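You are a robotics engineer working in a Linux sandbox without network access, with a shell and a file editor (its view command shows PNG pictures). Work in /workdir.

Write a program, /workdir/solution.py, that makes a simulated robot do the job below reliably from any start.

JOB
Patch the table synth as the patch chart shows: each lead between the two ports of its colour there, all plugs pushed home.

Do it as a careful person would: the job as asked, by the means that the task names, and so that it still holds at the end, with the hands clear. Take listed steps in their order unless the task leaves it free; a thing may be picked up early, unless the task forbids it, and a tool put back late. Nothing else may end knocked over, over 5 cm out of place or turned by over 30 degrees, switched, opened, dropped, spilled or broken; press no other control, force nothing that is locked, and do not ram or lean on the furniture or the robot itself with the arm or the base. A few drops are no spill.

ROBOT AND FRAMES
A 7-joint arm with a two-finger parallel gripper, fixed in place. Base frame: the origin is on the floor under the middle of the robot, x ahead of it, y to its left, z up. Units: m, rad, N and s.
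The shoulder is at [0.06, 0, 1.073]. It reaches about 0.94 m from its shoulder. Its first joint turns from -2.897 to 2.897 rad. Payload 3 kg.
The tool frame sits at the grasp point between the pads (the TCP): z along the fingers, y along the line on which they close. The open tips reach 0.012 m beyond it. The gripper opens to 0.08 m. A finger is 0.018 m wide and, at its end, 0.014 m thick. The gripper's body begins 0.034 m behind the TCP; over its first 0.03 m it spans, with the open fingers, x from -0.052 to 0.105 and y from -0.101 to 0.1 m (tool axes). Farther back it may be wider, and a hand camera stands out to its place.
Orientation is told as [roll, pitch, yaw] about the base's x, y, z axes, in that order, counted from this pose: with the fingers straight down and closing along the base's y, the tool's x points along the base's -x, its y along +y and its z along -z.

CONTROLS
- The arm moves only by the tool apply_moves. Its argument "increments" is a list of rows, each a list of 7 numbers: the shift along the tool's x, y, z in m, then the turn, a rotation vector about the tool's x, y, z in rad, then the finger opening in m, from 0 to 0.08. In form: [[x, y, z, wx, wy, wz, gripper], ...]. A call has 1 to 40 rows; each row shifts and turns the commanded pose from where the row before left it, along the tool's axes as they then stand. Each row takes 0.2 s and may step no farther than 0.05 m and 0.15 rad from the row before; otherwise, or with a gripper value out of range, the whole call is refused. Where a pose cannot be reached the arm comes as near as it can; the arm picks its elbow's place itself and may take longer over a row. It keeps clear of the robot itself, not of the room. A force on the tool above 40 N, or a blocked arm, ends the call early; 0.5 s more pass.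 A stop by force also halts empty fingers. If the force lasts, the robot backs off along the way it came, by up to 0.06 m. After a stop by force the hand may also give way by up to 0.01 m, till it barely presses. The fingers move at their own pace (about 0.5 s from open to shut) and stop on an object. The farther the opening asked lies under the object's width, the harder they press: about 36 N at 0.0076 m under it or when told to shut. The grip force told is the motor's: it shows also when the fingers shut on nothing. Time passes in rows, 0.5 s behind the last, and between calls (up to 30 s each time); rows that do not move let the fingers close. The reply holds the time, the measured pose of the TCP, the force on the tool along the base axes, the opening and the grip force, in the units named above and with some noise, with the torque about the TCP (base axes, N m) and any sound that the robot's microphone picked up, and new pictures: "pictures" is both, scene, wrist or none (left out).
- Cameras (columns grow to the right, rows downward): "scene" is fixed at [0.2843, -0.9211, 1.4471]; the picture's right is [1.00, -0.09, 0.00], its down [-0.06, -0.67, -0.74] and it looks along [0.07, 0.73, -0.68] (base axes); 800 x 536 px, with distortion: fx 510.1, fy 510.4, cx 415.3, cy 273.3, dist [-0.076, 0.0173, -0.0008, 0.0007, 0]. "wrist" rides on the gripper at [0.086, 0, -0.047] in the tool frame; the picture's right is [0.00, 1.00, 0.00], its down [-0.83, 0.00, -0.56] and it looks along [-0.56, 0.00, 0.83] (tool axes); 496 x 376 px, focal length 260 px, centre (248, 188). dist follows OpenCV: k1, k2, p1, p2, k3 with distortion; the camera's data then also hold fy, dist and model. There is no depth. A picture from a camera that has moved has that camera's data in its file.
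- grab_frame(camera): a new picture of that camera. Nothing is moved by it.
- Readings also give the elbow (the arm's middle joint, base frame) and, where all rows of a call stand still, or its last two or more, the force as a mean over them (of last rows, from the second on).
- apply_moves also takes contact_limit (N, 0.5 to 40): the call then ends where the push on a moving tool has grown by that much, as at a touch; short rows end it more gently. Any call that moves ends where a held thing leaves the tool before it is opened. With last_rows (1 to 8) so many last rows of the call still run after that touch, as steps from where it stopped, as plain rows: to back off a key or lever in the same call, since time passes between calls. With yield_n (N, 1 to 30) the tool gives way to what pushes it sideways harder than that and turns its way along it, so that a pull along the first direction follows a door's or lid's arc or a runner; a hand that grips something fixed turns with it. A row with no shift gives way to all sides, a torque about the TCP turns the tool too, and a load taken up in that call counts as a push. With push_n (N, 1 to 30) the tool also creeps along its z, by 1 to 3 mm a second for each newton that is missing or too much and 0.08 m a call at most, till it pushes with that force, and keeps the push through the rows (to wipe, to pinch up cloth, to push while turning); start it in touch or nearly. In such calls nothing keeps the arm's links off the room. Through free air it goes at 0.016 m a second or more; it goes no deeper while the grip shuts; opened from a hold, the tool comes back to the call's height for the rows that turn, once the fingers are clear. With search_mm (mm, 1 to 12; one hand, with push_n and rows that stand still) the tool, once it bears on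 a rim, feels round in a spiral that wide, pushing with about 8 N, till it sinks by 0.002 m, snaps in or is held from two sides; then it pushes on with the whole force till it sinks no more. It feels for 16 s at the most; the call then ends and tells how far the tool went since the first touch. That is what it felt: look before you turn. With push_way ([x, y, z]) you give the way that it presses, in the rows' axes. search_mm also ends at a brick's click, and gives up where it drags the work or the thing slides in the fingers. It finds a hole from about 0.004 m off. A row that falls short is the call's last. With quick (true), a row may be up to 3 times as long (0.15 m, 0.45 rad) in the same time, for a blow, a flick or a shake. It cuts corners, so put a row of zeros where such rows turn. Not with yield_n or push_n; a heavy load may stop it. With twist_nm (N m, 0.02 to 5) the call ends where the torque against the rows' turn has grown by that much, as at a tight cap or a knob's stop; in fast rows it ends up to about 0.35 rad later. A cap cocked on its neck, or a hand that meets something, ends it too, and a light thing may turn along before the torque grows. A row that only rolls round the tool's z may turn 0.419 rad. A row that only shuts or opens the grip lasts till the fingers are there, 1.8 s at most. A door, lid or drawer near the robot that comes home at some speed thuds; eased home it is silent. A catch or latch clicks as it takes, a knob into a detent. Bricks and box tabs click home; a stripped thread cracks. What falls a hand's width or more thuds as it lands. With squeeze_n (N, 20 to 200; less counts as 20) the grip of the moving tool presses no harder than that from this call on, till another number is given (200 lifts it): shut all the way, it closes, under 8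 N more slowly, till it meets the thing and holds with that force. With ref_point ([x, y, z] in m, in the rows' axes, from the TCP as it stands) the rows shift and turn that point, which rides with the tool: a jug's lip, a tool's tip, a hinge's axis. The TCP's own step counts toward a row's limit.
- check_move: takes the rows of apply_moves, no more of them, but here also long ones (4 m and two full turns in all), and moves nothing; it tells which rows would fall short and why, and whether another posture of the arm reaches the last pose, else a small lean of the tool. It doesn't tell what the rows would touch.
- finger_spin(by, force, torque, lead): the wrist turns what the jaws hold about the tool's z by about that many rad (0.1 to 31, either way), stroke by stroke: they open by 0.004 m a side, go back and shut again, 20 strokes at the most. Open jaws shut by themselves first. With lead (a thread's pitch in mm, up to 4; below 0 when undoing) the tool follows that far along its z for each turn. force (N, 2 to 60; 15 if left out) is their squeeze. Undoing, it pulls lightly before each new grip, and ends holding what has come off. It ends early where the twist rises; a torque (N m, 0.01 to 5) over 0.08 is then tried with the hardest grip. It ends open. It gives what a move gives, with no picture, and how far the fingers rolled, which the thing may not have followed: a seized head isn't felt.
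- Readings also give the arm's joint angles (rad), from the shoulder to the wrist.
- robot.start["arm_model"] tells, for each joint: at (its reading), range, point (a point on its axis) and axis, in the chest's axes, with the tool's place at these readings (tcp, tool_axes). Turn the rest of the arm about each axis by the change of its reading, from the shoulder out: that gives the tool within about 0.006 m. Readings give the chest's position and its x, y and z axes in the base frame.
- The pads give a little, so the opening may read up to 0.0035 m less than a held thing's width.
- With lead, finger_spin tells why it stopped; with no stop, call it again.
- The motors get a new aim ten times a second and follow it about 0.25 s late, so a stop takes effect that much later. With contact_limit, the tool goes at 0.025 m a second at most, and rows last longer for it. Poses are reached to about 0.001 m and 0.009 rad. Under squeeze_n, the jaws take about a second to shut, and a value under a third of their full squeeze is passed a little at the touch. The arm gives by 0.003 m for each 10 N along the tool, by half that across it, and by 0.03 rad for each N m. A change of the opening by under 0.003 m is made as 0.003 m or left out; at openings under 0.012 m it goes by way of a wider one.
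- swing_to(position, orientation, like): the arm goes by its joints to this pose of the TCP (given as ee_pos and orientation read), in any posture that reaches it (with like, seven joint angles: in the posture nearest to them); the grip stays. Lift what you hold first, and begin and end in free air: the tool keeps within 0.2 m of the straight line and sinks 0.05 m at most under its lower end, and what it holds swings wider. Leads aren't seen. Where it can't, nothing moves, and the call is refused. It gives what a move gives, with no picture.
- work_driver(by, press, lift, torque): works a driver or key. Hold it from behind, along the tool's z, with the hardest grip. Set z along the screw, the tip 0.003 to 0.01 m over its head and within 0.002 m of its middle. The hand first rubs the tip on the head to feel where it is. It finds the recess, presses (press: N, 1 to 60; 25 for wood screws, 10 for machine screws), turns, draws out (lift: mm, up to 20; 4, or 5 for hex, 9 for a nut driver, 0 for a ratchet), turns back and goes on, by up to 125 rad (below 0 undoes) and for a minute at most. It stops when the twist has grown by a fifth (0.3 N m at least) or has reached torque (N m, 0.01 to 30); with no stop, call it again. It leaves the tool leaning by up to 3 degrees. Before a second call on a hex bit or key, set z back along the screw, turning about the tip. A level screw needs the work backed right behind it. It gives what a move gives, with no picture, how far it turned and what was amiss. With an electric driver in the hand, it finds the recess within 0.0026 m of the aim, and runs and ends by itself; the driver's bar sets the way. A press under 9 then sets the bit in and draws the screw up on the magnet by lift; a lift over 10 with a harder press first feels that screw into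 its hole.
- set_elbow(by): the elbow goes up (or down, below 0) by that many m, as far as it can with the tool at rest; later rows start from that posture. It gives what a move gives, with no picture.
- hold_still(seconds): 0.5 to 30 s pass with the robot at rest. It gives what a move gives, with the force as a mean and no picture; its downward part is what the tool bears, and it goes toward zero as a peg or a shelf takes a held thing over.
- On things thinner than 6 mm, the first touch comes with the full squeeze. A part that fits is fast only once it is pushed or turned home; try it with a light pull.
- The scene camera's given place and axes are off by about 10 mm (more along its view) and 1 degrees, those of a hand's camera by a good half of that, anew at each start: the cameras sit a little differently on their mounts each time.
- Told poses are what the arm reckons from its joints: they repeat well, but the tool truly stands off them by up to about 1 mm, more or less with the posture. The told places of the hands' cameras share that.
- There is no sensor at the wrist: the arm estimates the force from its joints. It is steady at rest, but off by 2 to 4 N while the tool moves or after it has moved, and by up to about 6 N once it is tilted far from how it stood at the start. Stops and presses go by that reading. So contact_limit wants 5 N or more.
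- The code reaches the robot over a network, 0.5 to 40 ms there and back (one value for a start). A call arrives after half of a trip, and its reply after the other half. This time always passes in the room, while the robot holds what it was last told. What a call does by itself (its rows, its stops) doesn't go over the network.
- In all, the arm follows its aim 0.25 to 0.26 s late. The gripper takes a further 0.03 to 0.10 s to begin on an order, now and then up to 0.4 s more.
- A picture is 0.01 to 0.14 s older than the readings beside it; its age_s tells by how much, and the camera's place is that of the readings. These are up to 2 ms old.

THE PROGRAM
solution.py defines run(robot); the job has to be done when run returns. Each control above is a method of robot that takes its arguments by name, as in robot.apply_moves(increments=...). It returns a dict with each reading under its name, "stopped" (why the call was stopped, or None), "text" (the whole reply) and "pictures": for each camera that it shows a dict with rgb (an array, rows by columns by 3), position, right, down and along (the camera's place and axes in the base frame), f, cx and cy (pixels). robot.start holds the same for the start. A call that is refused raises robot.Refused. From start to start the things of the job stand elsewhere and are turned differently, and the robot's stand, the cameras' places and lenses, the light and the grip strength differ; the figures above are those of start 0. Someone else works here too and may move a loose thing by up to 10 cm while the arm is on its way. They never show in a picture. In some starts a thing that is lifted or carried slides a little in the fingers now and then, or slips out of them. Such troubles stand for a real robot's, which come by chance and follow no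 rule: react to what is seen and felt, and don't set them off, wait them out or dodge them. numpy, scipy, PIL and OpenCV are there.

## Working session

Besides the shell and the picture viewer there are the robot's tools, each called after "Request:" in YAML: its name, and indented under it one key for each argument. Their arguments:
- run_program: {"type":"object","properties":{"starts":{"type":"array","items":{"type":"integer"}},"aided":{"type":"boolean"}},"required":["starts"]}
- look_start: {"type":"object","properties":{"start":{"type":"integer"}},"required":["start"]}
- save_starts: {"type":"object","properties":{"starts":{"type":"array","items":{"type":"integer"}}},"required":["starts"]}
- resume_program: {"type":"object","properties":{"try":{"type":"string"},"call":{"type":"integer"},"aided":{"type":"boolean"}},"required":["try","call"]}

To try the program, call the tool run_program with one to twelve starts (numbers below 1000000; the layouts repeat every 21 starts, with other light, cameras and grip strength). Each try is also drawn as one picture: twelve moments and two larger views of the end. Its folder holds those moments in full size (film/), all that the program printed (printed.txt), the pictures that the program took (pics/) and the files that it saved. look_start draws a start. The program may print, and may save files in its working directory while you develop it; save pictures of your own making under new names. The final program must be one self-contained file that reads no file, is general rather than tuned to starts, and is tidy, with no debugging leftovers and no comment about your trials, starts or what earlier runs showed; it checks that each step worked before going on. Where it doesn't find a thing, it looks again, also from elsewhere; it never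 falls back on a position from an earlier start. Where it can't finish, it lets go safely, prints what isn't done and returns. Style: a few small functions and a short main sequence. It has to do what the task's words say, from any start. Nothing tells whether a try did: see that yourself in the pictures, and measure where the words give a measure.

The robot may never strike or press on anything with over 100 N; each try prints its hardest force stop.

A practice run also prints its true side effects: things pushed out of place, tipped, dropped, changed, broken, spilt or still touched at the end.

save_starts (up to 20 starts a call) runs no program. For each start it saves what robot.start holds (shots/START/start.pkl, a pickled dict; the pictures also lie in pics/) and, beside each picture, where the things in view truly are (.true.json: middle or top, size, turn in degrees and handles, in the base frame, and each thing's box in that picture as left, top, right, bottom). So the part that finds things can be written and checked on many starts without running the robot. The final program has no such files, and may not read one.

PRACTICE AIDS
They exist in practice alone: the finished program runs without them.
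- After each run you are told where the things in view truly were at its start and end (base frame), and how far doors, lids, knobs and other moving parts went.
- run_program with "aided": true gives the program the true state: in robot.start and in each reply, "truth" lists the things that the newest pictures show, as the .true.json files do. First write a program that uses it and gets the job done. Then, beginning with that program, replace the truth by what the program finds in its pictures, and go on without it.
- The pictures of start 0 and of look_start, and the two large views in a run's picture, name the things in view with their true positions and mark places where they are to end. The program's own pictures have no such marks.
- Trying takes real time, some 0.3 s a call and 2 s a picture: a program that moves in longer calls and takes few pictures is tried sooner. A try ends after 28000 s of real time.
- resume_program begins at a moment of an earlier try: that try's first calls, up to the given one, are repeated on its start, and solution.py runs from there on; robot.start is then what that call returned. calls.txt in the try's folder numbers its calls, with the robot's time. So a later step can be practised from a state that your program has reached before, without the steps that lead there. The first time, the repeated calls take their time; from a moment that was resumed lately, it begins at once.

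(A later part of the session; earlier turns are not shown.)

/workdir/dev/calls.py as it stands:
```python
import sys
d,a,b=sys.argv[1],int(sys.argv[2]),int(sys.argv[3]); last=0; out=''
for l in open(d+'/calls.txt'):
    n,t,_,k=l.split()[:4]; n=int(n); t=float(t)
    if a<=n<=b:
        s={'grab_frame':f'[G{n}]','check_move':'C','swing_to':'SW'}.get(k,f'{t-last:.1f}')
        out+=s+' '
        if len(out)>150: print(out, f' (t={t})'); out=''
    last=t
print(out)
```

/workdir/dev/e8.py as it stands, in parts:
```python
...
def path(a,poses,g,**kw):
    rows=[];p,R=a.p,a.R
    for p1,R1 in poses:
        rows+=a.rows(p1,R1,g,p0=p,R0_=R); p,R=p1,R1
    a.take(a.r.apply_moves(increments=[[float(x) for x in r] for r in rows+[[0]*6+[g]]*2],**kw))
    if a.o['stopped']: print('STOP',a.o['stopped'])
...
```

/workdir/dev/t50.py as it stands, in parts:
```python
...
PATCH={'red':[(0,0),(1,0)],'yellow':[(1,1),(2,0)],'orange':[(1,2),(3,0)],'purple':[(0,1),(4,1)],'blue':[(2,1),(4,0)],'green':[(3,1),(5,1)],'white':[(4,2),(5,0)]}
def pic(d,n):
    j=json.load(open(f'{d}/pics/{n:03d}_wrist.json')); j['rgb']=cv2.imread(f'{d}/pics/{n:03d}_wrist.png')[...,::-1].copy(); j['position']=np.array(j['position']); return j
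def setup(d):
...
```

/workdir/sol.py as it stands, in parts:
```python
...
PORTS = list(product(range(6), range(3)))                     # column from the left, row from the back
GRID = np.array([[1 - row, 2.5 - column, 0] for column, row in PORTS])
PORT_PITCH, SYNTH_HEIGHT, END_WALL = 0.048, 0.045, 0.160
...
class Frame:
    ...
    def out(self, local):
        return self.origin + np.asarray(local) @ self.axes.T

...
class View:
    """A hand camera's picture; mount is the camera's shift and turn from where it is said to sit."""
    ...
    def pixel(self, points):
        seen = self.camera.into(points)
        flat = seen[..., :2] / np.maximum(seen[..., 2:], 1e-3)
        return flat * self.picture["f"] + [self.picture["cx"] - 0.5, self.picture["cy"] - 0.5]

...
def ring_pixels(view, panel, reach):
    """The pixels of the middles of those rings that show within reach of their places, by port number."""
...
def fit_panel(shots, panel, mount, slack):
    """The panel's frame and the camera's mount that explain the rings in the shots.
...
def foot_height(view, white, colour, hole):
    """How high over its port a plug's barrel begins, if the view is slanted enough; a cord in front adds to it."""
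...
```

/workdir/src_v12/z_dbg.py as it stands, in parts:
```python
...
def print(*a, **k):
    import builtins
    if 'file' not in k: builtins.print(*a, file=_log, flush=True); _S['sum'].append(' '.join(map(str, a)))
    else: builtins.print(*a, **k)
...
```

View /workdir/runs/056_start1062/film.png

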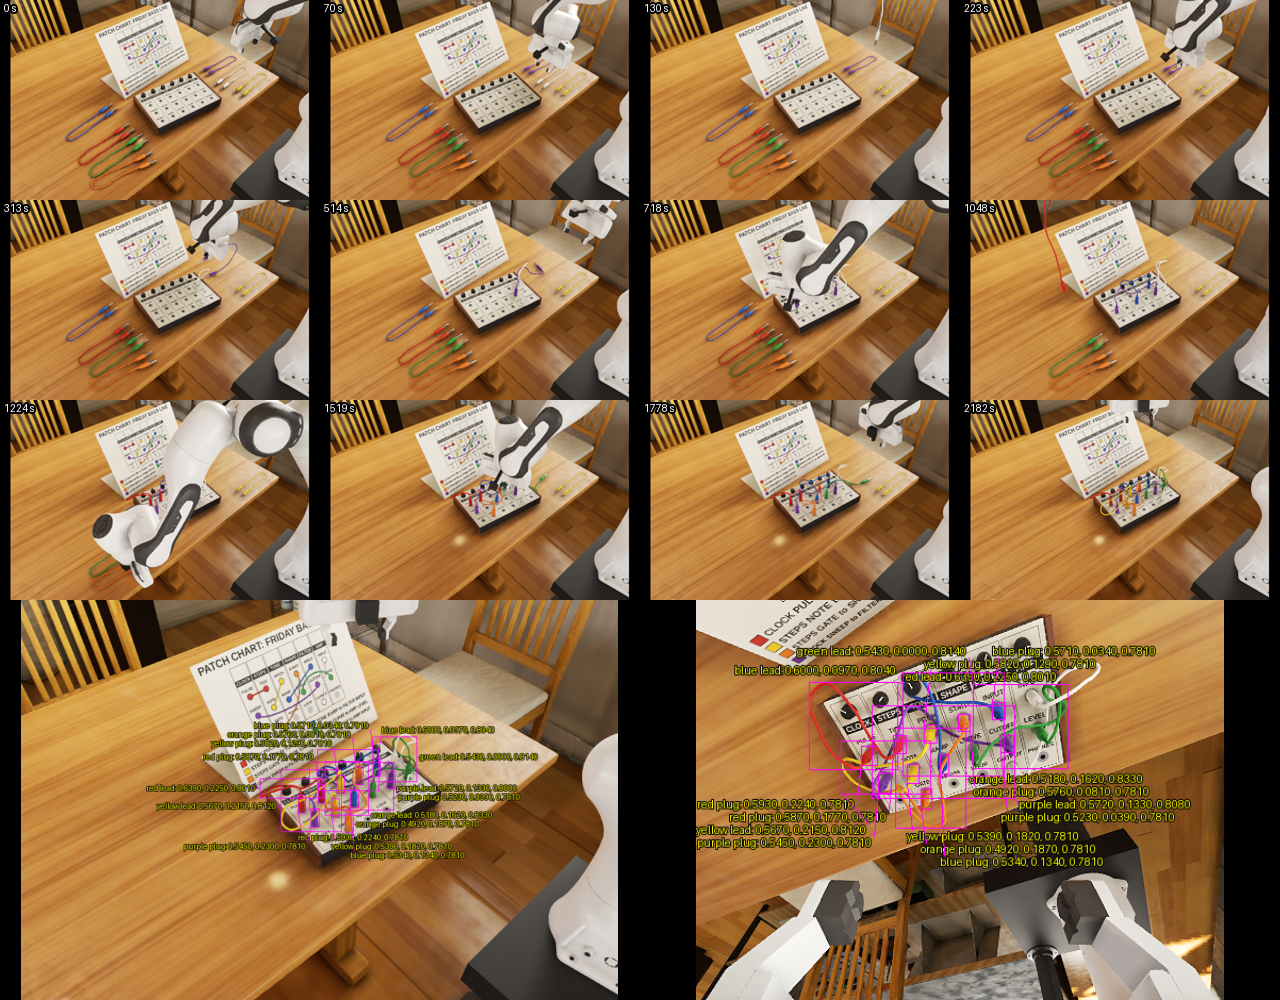

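```bash
cd /workdir && cat dev/t50.py; cat dev/pm.py; ls runs/056_start1062/pics | tail -24; cat runs/056_start1062/printed.txt; head -3 runs/056_start1062/calls.txt
```

```text
import sys,json,glob,pickle; sys.path.insert(0,'.')
from sol import *
np.set_printoptions(precision=2,suppress=True,linewidth=200)
PATCH={'red':[(0,0),(1,0)],'yellow':[(1,1),(2,0)],'orange':[(1,2),(3,0)],'purple':[(0,1),(4,1)],'blue':[(2,1),(4,0)],'green':[(3,1),(5,1)],'white':[(4,2),(5,0)]}
def pic(d,n):
    j=json.load(open(f'{d}/pics/{n:03d}_wrist.json')); j['rgb']=cv2.imread(f'{d}/pics/{n:03d}_wrist.png')[...,::-1].copy(); j['position']=np.array(j['position']); return j
def setup(d):
    ns=sorted(int(f.split('/')[-1].split('_')[0]) for f in glob.glob(d+'/pics/*_wrist.png'))
    k=1
    while True:
        view=View(pic(d,ns[k]),np.zeros(6)); grid=find_port_grid(view,0.775); k+=1
        if grid: break
    slack = np.r_[[0.1] * 4, [0.03] * 3, [0.04] * 3]
    shots=[(view.picture, ring_pixels(view, grid, 0.006))]
    panel,mount=fit_panel(shots, level(grid.origin, grid.yaw), np.zeros(6), slack)
    for n in ns[k:k+3]:
        view=View(pic(d,n),mount); shots.append((view.picture, ring_pixels(view,panel,0.02))); panel,mount=fit_panel(shots,panel,mount,slack)
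    return ns,panel,mount,paper_white(view,panel)
def pairs(d,ns,panel,mount):
    want=[]
    for aside,pitch in ((-0.04,0.45),(0.04,0.2)):
        t=panel.origin-0.045*UP+aside*heading(panel.yaw+np.pi/2)
        want.append(tool(looking(t,0.3,panel.yaw,pitch)).out([0.086,0,-0.047]))
    P={n:np.array(json.load(open(f'{d}/pics/{n:03d}_wrist.json'))['position']) for n in ns}
    for a,b in zip(ns,ns[1:]):
        if length(P[a]-want[0])<0.012 and length(P[b]-want[1])<0.012: yield a,[View(pic(d,n),mount) for n in (a,b)]
if __name__=='__main__':
    out=[]
    for d in sorted(glob.glob('runs/042_*')+glob.glob('runs/037_*')):
        ns,panel,mount,white=setup(d)
        for a,views in pairs(d,ns,panel,mount):
            p,_=fit_panel([(views[0].picture,ring_pixels(views[0],panel,0.005))],panel,mount,np.r_[0.01,0.01,0,0.003,np.zeros(6)])
            out.append((d[5:]+f':{a}',[v.picture for v in views],mount,(p.origin,p.yaw),white))
    for d in sorted(glob.glob('runs/036_*')+glob.glob('runs/035_*')):
        fs=sorted(glob.glob(d+'/*check_ports.pkl'))
        for a,b in zip(fs[::2],fs[1::2]):
            A,B=pickle.load(open(a,'rb')),pickle.load(open(b,'rb'))
            out.append((a[5:-16],[A,B],A['mount'],A['panel'],A['white']))
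    pickle.dump(out,open('v/checks.pkl','wb')); print(len(out))
import cv2,numpy as np,glob,json,sys
d=sys.argv[1]; cols=int(sys.argv[2]); sc=float(sys.argv[3]); ims=[]
for n in sys.argv[4:]:
    f=f'{d}/pics/{n}_wrist.png'
    im=cv2.imread(f); cv2.putText(im,n,(5,20),0,0.7,(255,0,255),2); ims.append(im); j=json.load(open(f[:-3]+'json')); print(n, j['position'], j['along'])
while len(ims)%cols: ims.append(ims[0]*0)
cv2.imwrite('v/a.png',cv2.resize(np.vstack([np.hstack(ims[i:i+cols]) for i in range(0,len(ims),cols)]),None,fx=sc,fy=sc))
944_wrist.json
944_wrist.png
946_wrist.json
946_wrist.png
958_wrist.json
958_wrist.png
960_wrist.json
960_wrist.png
962_wrist.json
962_wrist.png
964_wrist.json
964_wrist.png
966_wrist.json
966_wrist.png
968_wrist.json
968_wrist.png
970_wrist.json
970_wrist.png
972_wrist.json
972_wrist.png
974_wrist.json
974_wrist.png
976_wrist.json
976_wrist.png
purple: the arm was stopped on its way
purple: the arm was stopped on its way
green: the arm was stopped on its way
green: a plug does not stand in the fingers
All plugs are home.
1 1.4 s apply_moves
2 3.4 s apply_moves
3 3.4 s grab_frame
```

```bash
cd /workdir && cat > dev/fin.py <<'EOF'
import sys,glob; sys.path.insert(0,'dev'); sys.path.insert(0,'.')
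import importlib, solution; sys.modules['sol']=solution
from t50 import *
run=sys.argv[1]; tiles=[]
for d in sorted(glob.glob(f'runs/{run}_*')):
    ns,panel,mount,white=setup(d)
    last=ns[-7:]
    gaps={}
    row=[]
    for k,n in enumerate(last):
        v=View(pic(d,n),mount)
        r=ring_pixels(v,panel,0.008)
        if r: panel,_=fit_panel([(v.picture,r)],panel,mount,np.r_[0.01,0.01,0,0.003,np.zeros(6)])
        for c,ps in PATCH.items():
            for p in ps:
                h=panel.out(GRID[PORTS.index(p)]*PORT_PITCH)
                gaps[c,p]=min(gaps.get((c,p),9),foot_height(v,white,c,h))
        if k in (1,3):
            c=v.pixel(panel.out([0,-0.08,0.015])).astype(int)
            im=cv2.getRectSubPix(v.rgb,(150,120),(float(c[0]),float(c[1])))
            im=cv2.resize(im,None,fx=2.2,fy=2.2,interpolation=cv2.INTER_CUBIC)[...,::-1].copy()
            cv2.putText(im,d[-4:],(3,16),0,0.55,(255,0,255),2); row.append(im)
    tiles.append(np.hstack(row))
    print(d[-4:],' '.join(f'{c[0]}{g*1000:.1f}' for (c,p),g in gaps.items()))
while len(tiles)%2: tiles.append(tiles[0]*0)
cv2.imwrite('v/a.png',np.vstack([np.hstack(tiles[i:i+2]) for i in range(0,len(tiles),2)]))
EOF
python dev/fin.py 056
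```

```text
1050 r0.2 r-0.4 y0.4 y0.9 o0.1 o0.3 p-0.5 p-0.9 b-0.2 b-0.1 g0.1 g-3.1 w-0.7 w-0.1
1053 r-1.4 r-0.1 y0.3 y-0.2 o-0.5 o-3.2 p0.8 p-0.6 b-0.3 b-0.4 g-0.4 g-3.1 w-1.3 w-0.4
1055 r0.2 r-0.5 y-0.1 y-0.4 o-0.1 o-0.8 p-0.9 p0.3 b-0.6 b-0.2 g-0.0 g-2.6 w-0.7 w-0.7
1056 r-0.3 r0.0 y0.2 y-0.4 o1.0 o0.5 p-0.8 p-0.4 b-0.3 b-0.6 g0.1 g-0.2 w-0.8 w-0.1
1059 r-0.0 r0.1 y-0.5 y-0.4 o-0.3 o-2.3 p-0.7 p-0.0 b-0.7 b-0.3 g0.1 g-0.2 w-0.6 w-0.8
1062 r-1.3 r-0.6 y0.5 y0.1 o-0.3 o-0.4 p-0.8 p-0.6 b0.2 b0.6 g-1.1 g0.3 w-1.3 w-0.9
1063 r0.2 r-0.3 y0.6 y-0.2 o0.8 o1.0 p0.6 p0.4 b-0.4 b-2.3 g0.1 g-0.6 w-0.4 w0.4
1064 r0.0 r0.1 y0.7 y-0.3 o0.0 o-0.5 p-0.3 p-0.1 b-0.5 b0.1 g-0.5 g0.1 w-0.8 w0.5
1065 r-0.5 r-0.6 y-0.3 y0.0 o0.2 o0.1 p-0.4 p-0.7 b-0.4 b-0.7 g0.2 g-0.4 w-0.9 w-0.9
1066 r0.5 r0.0 y0.1 y-0.1 o0.6 o0.5 p-0.0 p-0.6 b0.4 b-0.3 g-0.4 g-0.5 w-1.0 w-1.2
1068 r-0.1 r0.2 y0.2 y-0.2 o0.1 o0.7 p-0.1 p-0.2 b-0.7 b-0.2 g-0.3 g-0.7 w-0.7 w-0.2
1070 r-0.2 r-0.0 y0.0 y-0.2 o0.5 o1.2 p-0.7 p-1.1 b-0.3 b-0.4 g-0.2 g0.3 w-0.8 w-0.6
```

View /workdir/v/a.png

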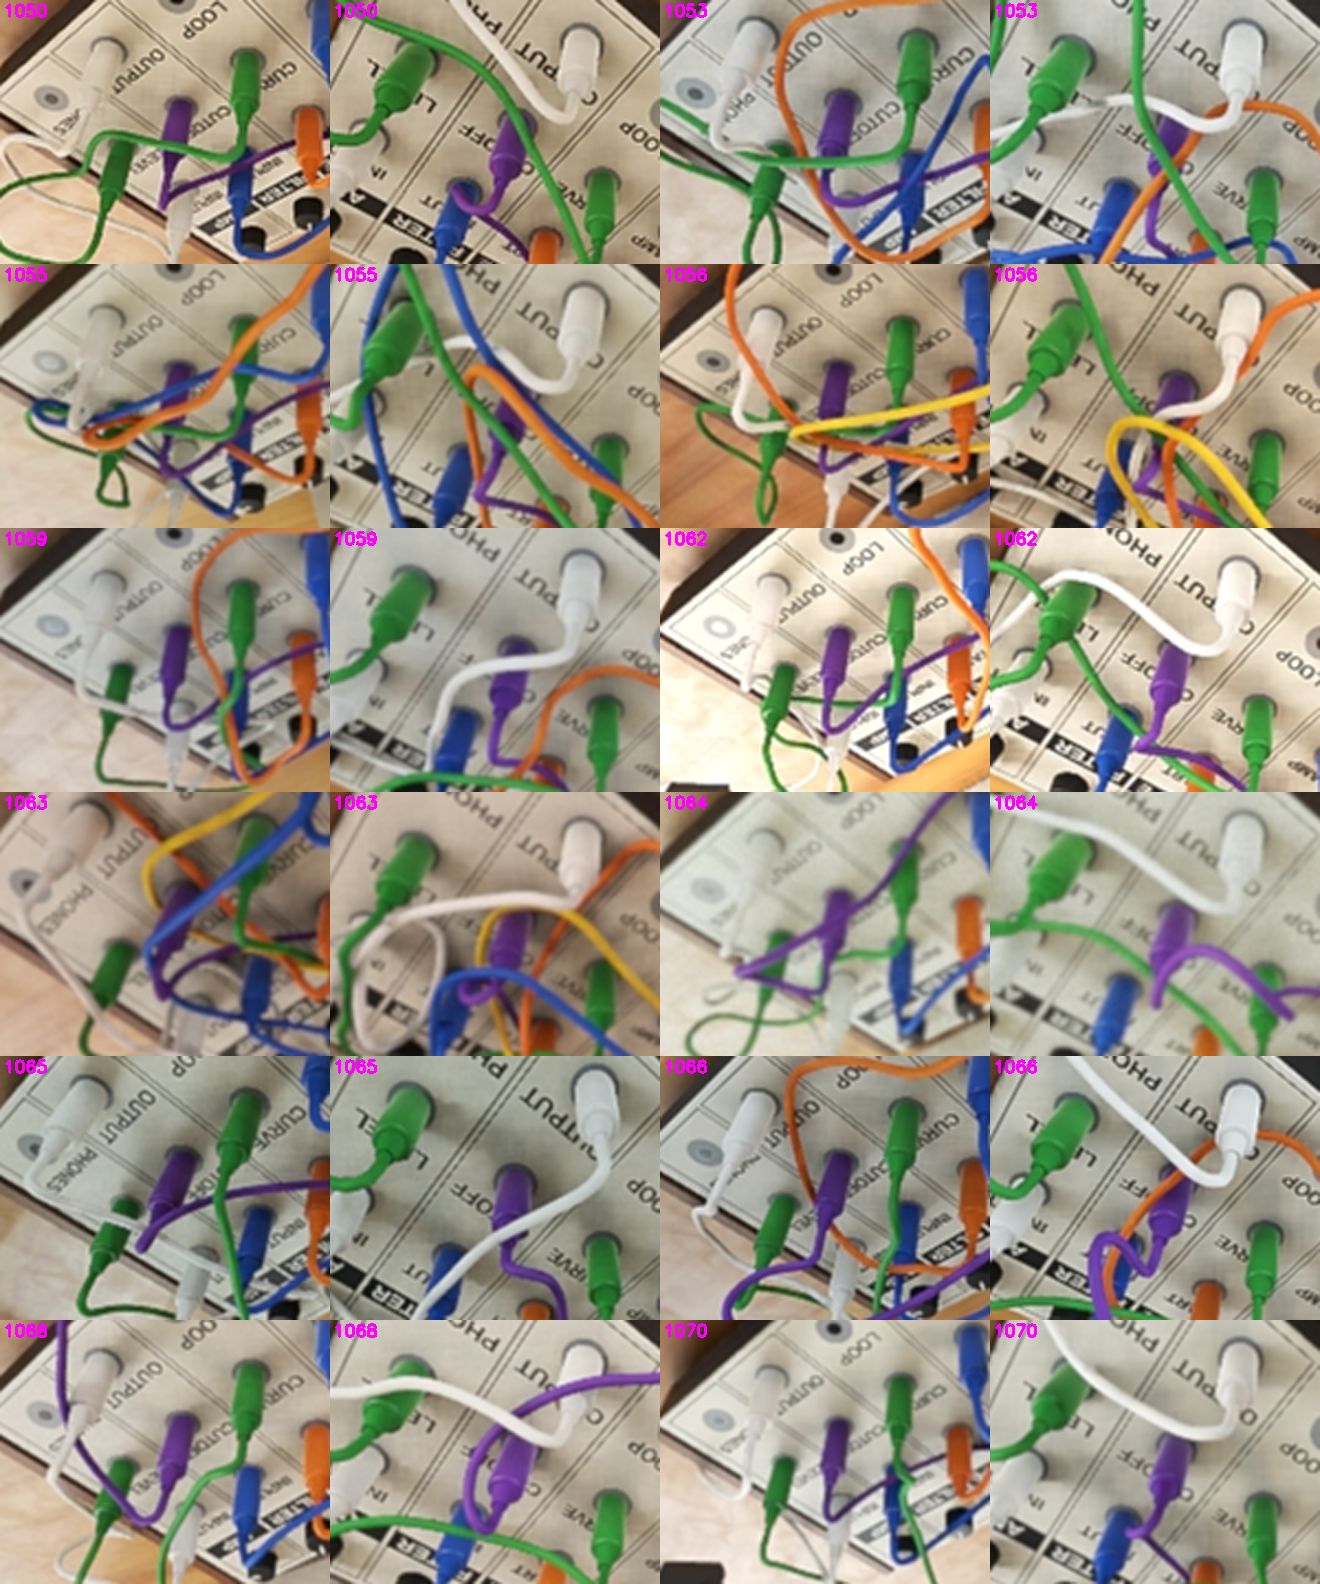

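```bash
cd /workdir && python dev/calls.py runs/056_start1062 1 916
```

```text
1.4 2.0 [G3] 4.0 [G5] 3.0 [G7] 4.0 [G9] 4.2 [G11] 3.1 [G13] 6.1 [G15] 1.5 [G17] 16.6 [G19] 1.9 [G21] 10.6 [G23] 1.9 [G25] C 1.9 [G28] 1.2 [G30] C 0.9 1.0   (t=72.0)
0.9 3.7 2.7 1.0 0.9 0.9 1.9 1.8 11.8 3.5 0.9 1.0 0.9 4.3 1.7 1.5 18.3 3.1 2.8 4.7 3.1 [G55] 2.3 1.7 1.5 [G59] 1.5 [G61] 3.5 0.9 2.2 1.5 1.5 1.0 2.1 1.3   (t=164.5)
7.7 7.8 [G72] 2.0 [G74] C 3.1 [G77] 1.1 [G79] C 0.9 1.0 0.9 3.7 2.7 0.9 1.0 0.9 1.7 1.7 15.1 1.5 3.8 4.3 1.7 1.5 6.8 [G98] 2.5 1.7 1.5 [G102] 1.5 [G104]   (t=250.1)
3.5 0.9 1.0 0.9 2.1 1.5 1.6 0.9 2.6 1.5 7.7 2.8 [G117] 2.0 [G119] C 1.9 [G122] 1.1 [G124] C 1.0 3.7 2.7 0.9 0.9 1.0 0.9 1.9 1.7 12.7 3.7 4.4 1.7 1.5 18.3   (t=343.0)
3.1 2.8 4.7 3.0 [G145] 2.3 1.6 1.6 [G149] 1.4 [G151] 3.5 0.9 2.0 1.5 1.5 1.5 0.9 2.0 1.5 7.7 7.6 [G163] 1.9 [G165] C 2.8 [G168] 1.1 [G170] C 0.9 0.9 3.8   (t=407.9)
3.0 0.9 1.9 1.7 15.2 3.5 4.3 1.7 1.6 3.5 3.7 3.3 3.0 2.9 5.9 1.9 1.0 1.1 1.3 0.9 1.3 1.4 1.7 8.5 3.5 5.3 [G201] 2.7 [G203] 1.8 [G205] 4.6 [G207] 1.5 [G209]   (t=502.6)
11.3 [G211] 1.9 [G213] 13.4 1.2 [G216] 1.9 [G218] C 2.9 [G221] 1.1 [G223] C 0.9 3.7 2.6 0.9 0.9 1.9 1.8 13.4 5.3 3.5 1.0 4.3 1.7 1.5 3.4 1.4 1.2 2.3 1.1   (t=593.2)
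2.6 1.3 1.7 5.5 3.2 [G249] 2.4 [G251] 1.7 [G253] 4.4 [G255] 1.5 [G257] 13.9 [G259] 1.9 [G261] 7.5 [G263] 2.0 [G265] C 2.5 [G268] 1.1 [G270] C 1.4 3.8 2.9   (t=659.7)
0.9 0.9 1.0 1.9 1.7 14.0 3.5 4.4 1.7 1.5 16.6 [G286] 2.3 1.6 1.5 [G290] 1.5 [G292] 3.5 0.9 1.0 0.9 1.9 1.5 1.6 1.5 2.3 1.6 1.5 0.9 2.6 1.3 7.7 6.7 [G309]   (t=752.1)
1.5 [G311] C 2.4 [G314] 1.1 [G316] C 1.0 0.9 3.7 2.8 0.9 0.9 0.9 1.9 1.8 14.2 3.5 0.9 4.4 1.7 1.5 18.3 8.1 2.7 4.8 3.0 [G338] 2.2 1.5 1.5 [G342] 1.5 [G344]   (t=843.8)
3.5 0.9 2.0 1.6 1.6 0.9 2.6 1.3 7.5 7.6 [G355] 1.9 [G357] C 2.7 [G360] 1.2 [G362] C 1.0 0.9 3.7 2.9 0.9 1.0 0.9 0.9 1.9 1.8 15.1 3.5 0.9 1.0 0.9 4.3 1.7   (t=924.0)
1.6 13.0 [G383] 2.3 1.6 1.5 [G387] 1.6 [G389] 3.4 1.0 2.0 1.5 1.5 1.5 0.9 2.2 1.5 7.7 7.6 [G401] 1.9 [G403] C 1.9 [G406] 1.1 [G408] C 1.0 0.9 0.9 3.7 2.8   (t=996.8)
0.9 0.9 0.9 2.2 1.7 12.9 3.5 1.0 0.9 4.3 1.7 1.5 18.3 3.2 2.7 4.7 3.1 [G432] 2.3 1.6 1.5 [G436] 1.5 [G438] 3.4 0.9 1.9 1.6 1.5 1.5 1.5 0.9 2.0 1.3 7.9   (t=1092.5)
1.8 SW 5.7 [G453] 2.0 [G455] C 2.5 [G458] 1.2 [G460] C 0.9 0.9 3.8 2.7 0.9 0.9 0.9 1.0 1.9 1.7 15.1 3.6 0.9 4.3 1.7 1.6 9.4 [G479] 2.2 1.5 1.5 [G483] 1.4   (t=1169.5)
[G485] 3.3 0.9 1.8 1.5 1.5 1.5 2.4 1.5 1.5 0.9 2.2 1.5 7.9 3.0 [G500] 1.9 [G502] C 2.2 [G505] 1.1 [G507] C 0.9 1.0 0.9 3.7 2.7 1.0 0.9 0.9 1.9 1.7 14.9   (t=1240.8)
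3.5 1.0 0.9 0.9 4.3 1.8 1.5 18.3 3.7 2.7 4.7 3.1 [G532] 2.3 1.7 1.6 [G536] 1.5 [G538] 3.2 1.0 1.8 1.6 1.5 1.5 0.9 2.2 1.3 7.7 6.7 [G550] 1.9 [G552] C 6.3   (t=1333.9)
[G555] 1.1 [G557] C 0.9 1.0 0.9 3.7 2.7 1.0 0.9 0.9 1.9 1.7 15.6 1.6 3.5 0.9 0.9 6.0 1.7 1.5 11.9 [G578] 2.5 1.7 1.5 [G582] 1.5 [G584] 3.5 0.9 2.1 1.6   (t=1411.3)
1.5 0.9 2.6 1.5 7.9 7.7 [G595] 1.9 [G597] C 1.9 [G600] 1.1 [G602] C 0.9 3.8 3.0 0.9 0.9 1.9 1.7 12.2 3.7 1.0 4.3 1.7 1.5 18.4 7.1 2.7 4.8 3.0 [G622] 2.5   (t=1519.0)
1.6 1.5 [G626] 1.5 [G628] 3.5 0.9 2.0 1.5 1.5 1.5 1.6 0.9 2.5 1.4 7.5 7.6 [G641] 1.9 [G643] C 2.3 [G646] 1.2 [G648] C 1.0 3.7 2.7 0.9 1.0 0.9 1.9 1.7 13.5   (t=1591.5)
4.4 3.8 4.3 1.7 1.6 3.7 1.3 1.1 2.2 1.6 3.5 1.9 1.7 1.4 5.1 7.7 2.8 [G676] 2.4 [G678] 1.8 [G680] 4.4 [G682] 1.5 [G684] 7.0 [G686] 2.0 [G688] 8.9 [G690]   (t=1669.4)
1.9 [G692] C 3.9 [G695] 1.1 [G697] C 0.9 0.9 1.0 3.7 2.8 0.9 2.1 1.7 15.4 3.5 0.9 5.8 1.7 1.5 8.1 [G714] 2.2 2.7 7.6 3.7 3.3 2.5 6.0 1.9 0.9 0.9 1.2 1.1   (t=1766.2)
1.1 1.7 8.6 3.5 4.9 [G732] 2.9 [G734] 1.8 [G736] 4.5 [G738] 1.5 [G740] 7.2 [G742] 1.9 [G744] 9.8 [G746] 1.9 [G748] C 2.6 [G751] 1.1 [G753] C 1.0 3.7 2.7   (t=1833.2)
0.9 0.9 1.0 1.9 1.7 15.2 1.5 3.8 4.4 1.7 1.5 8.5 [G770] 2.3 1.6 1.5 [G774] 1.6 [G776] 3.5 0.9 1.4 1.5 1.5 1.5 1.6 3.4 1.0 1.7 1.5 7.5 3.4 [G790] 1.9 [G792]   (t=1915.6)
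C 1.9 [G795] 1.1 [G797] C 1.0 0.9 0.9 3.7 2.8 0.9 0.9 1.9 1.7 13.6 3.5 0.9 4.3 1.8 1.5 18.3 8.3 2.7 4.7 3.0 [G819] 2.5 1.7 1.5 [G823] 1.5 [G825] 3.3 1.0   (t=2012.3)
1.0 0.9 1.1 1.6 0.9 0.9 1.3 1.5 1.5 1.6 1.5 2.3 1.5 1.6 0.9 2.1 1.3 7.8 6.3 [G847] 2.0 [G849] C 6.8 [G852] 1.1 [G854] C 0.9 0.9 0.9 3.7 2.8 0.9 0.9 0.9   (t=2075.4)
0.9 1.0 2.1 1.7 15.3 1.5 3.5 1.0 0.9 0.9 4.3 1.8 1.5 10.3 [G878] 2.3 1.8 1.5 [G882] 1.5 [G884] 3.5 1.0 2.0 1.5 1.5 1.5 1.0 1.9 1.3 7.9 4.0 [G896] 2.4 [G898]   (t=2158.8)
1.7 [G900] 3.8 [G902] 2.1 [G904] 2.5 [G906] 2.4 [G908] 2.5 [G910] 2.5 [G912] 2.5 [G914] 1.7 1.5 
```

```bash
cd /workdir && ./build.sh && cat src/z_dbg.py | head -90; cat dev/lg.py
```

```text
# ======== practice logging
import pickle as _pk, time as _tm, io as _io, contextlib as _cl
np.set_printoptions(precision=4, suppress=True, linewidth=200)
_log = open('log.txt', 'w'); _S = {'n': 0, 'job': None, 'tag': '', 'calls': 0, 'sum': []}
def L(*a): print(*a, file=_log, flush=True)
def _fmt(v):
    if isinstance(v, View): return 'V'
    if isinstance(v, Frame): return f'F({v.origin},{v.yaw:.4f})'
    if isinstance(v, (list, tuple)): return '[' + ', '.join(_fmt(x) for x in v) + ']'
    if isinstance(v, np.ndarray): return str(v) if v.size < 12 else 'arr'
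    if isinstance(v, float): return f'{v:.4f}'
    return str(v)
def _wrap(owner, name, res=True):
    f = getattr(owner, name) if owner else globals()[name]
    def g(*a, **k):
        old = _S['tag']; _S['tag'] = name; t = _tm.process_time(); args = _fmt(a[1:] if owner else a)
        if owner: L(f'> {name} {args} call {_S["calls"]} t {_S["job"].arm.reading["clock"]} q {_S["job"].arm.reading["joint angles"]}')
        try: r = f(*a, **k)
        except Trouble as e: L(f'! {name}: {e}'); raise
        finally: _S['tag'] = old
        if res and r is not None: L(f'< {name} {_fmt(r)} cpu {_tm.process_time() - t:.1f}')
        return r
    setattr(owner, name, g) if owner else globals().__setitem__(name, g)
for _n in _WRAP_JOB if '_WRAP_JOB' in globals() else 'patch_plug loose_plugs best_grasp pick stand_up measure_tip enter push_home put_down find_leads read_chart lay_out tow take locate pull_out twist retake recover check_ports check_seats find_synth track_synth come_free'.split():
    if hasattr(Job, _n): _wrap(Job, _n)
for _n in ('find_pin', 'find_chart', 'read_patch'):
    if _n in globals(): _wrap(None, _n)
class _Robot:
    def __init__(s, r): s.r = r; s.start = r.start; s.Refused = r.Refused
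    def __getattr__(s, n):
        f = getattr(s.r, n)
        def g(**k):
            o = f(**k); _S['calls'] += 1; job = _S['job']
            if n == 'grab_frame':
                _S['n'] += 1; d = dict(o['pictures'][k['camera']]); a = job.arm
                d.update(pose=a.pose, mount=a.mount, truth=o.get('truth'), white=job.white, seated=list(job.seated),
                         panel=job.panel and (job.panel.origin, job.panel.yaw), chart=job.chart and (job.chart.origin, job.chart.axes), colour=_S.get('colour'))
                nm = f'{_S["n"]:03d}_{_S["tag"]}'; _pk.dump(d, open(nm + '.pkl', 'wb')); L('  pic', nm)
                for t in o.get('truth') or []:
                    if 'plug' in t['name'] and length(np.array(t['centre']) - a.pose[:3]) < 0.03: L('   truth in hand', t['name'], tool(a.pose).into(t['centre']), t.get('tilt'))
            elif n == 'check_move':
                if 'would fall short' in o: L('  short', str(o['would fall short'])[:150])
            elif 'out of reach' in o['text'] or n == 'swing_to':
                L('  reach', _S['calls'], n, o['joint angles'], o['text'][o['text'].find('out of reach'):][:150].split('\n')[0])
            elif o['stopped'] or o.get('heard') or 'push_n' in k or max(map(abs, o['force'])) > 5:
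                L('  ', _S['calls'], {a: b for a, b in k.items() if a not in ('increments', 'push_way')}, o['ee_pos'], o['orientation'], 'F', o['force'], o['gripper_width'], o.get('heard', ''), str(o['stopped'])[:75])
            return o
        return g
_init = Job.__init__
def _init2(s, r): _S['job'] = s; _init(s, r)
Job.__init__ = _init2
_pp = Job.patch_plug
def _pp2(s, colour, *a): _S['colour'] = colour; return _pp(s, colour, *a)
Job.patch_plug = _pp2
_ly = Job.laying
def _ly2(s, port, spot, *a): L('  landing', port, spot); return _ly(s, port, spot, *a)
Job.laying = _ly2
_fh = foot_height
def foot_height(view, white, colour, hole):
    r = _fh(view, white, colour, hole); L('   foot', colour, hole[:2].round(2), round(r * 1000, 1)); return r
def dbg_look(job):
    job.arm.look()
def print(*a, **k):
    import builtins
    if 'file' not in k: builtins.print(*a, file=_log, flush=True); _S['sum'].append(' '.join(map(str, a)))
    else: builtins.print(*a, **k)
_run = run
def run(robot):
    _run(_Robot(robot)); _S['tag'] = 'end'; _S['job'].arm.look(); open('summary.txt', 'w').write('\n'.join(_S['sum']) + '\n')
import sys,re
s=open(sys.argv[1]+'/log.txt').read()
s=re.sub(r'\n   foot (\w\w)\w* \[.*?\] ',r' \1 ',s)
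for l in s.split('\n'):
    if 'truth in' in l or re.fullmatch(r'  pic \S+',l): continue
    print(l[:170])
```

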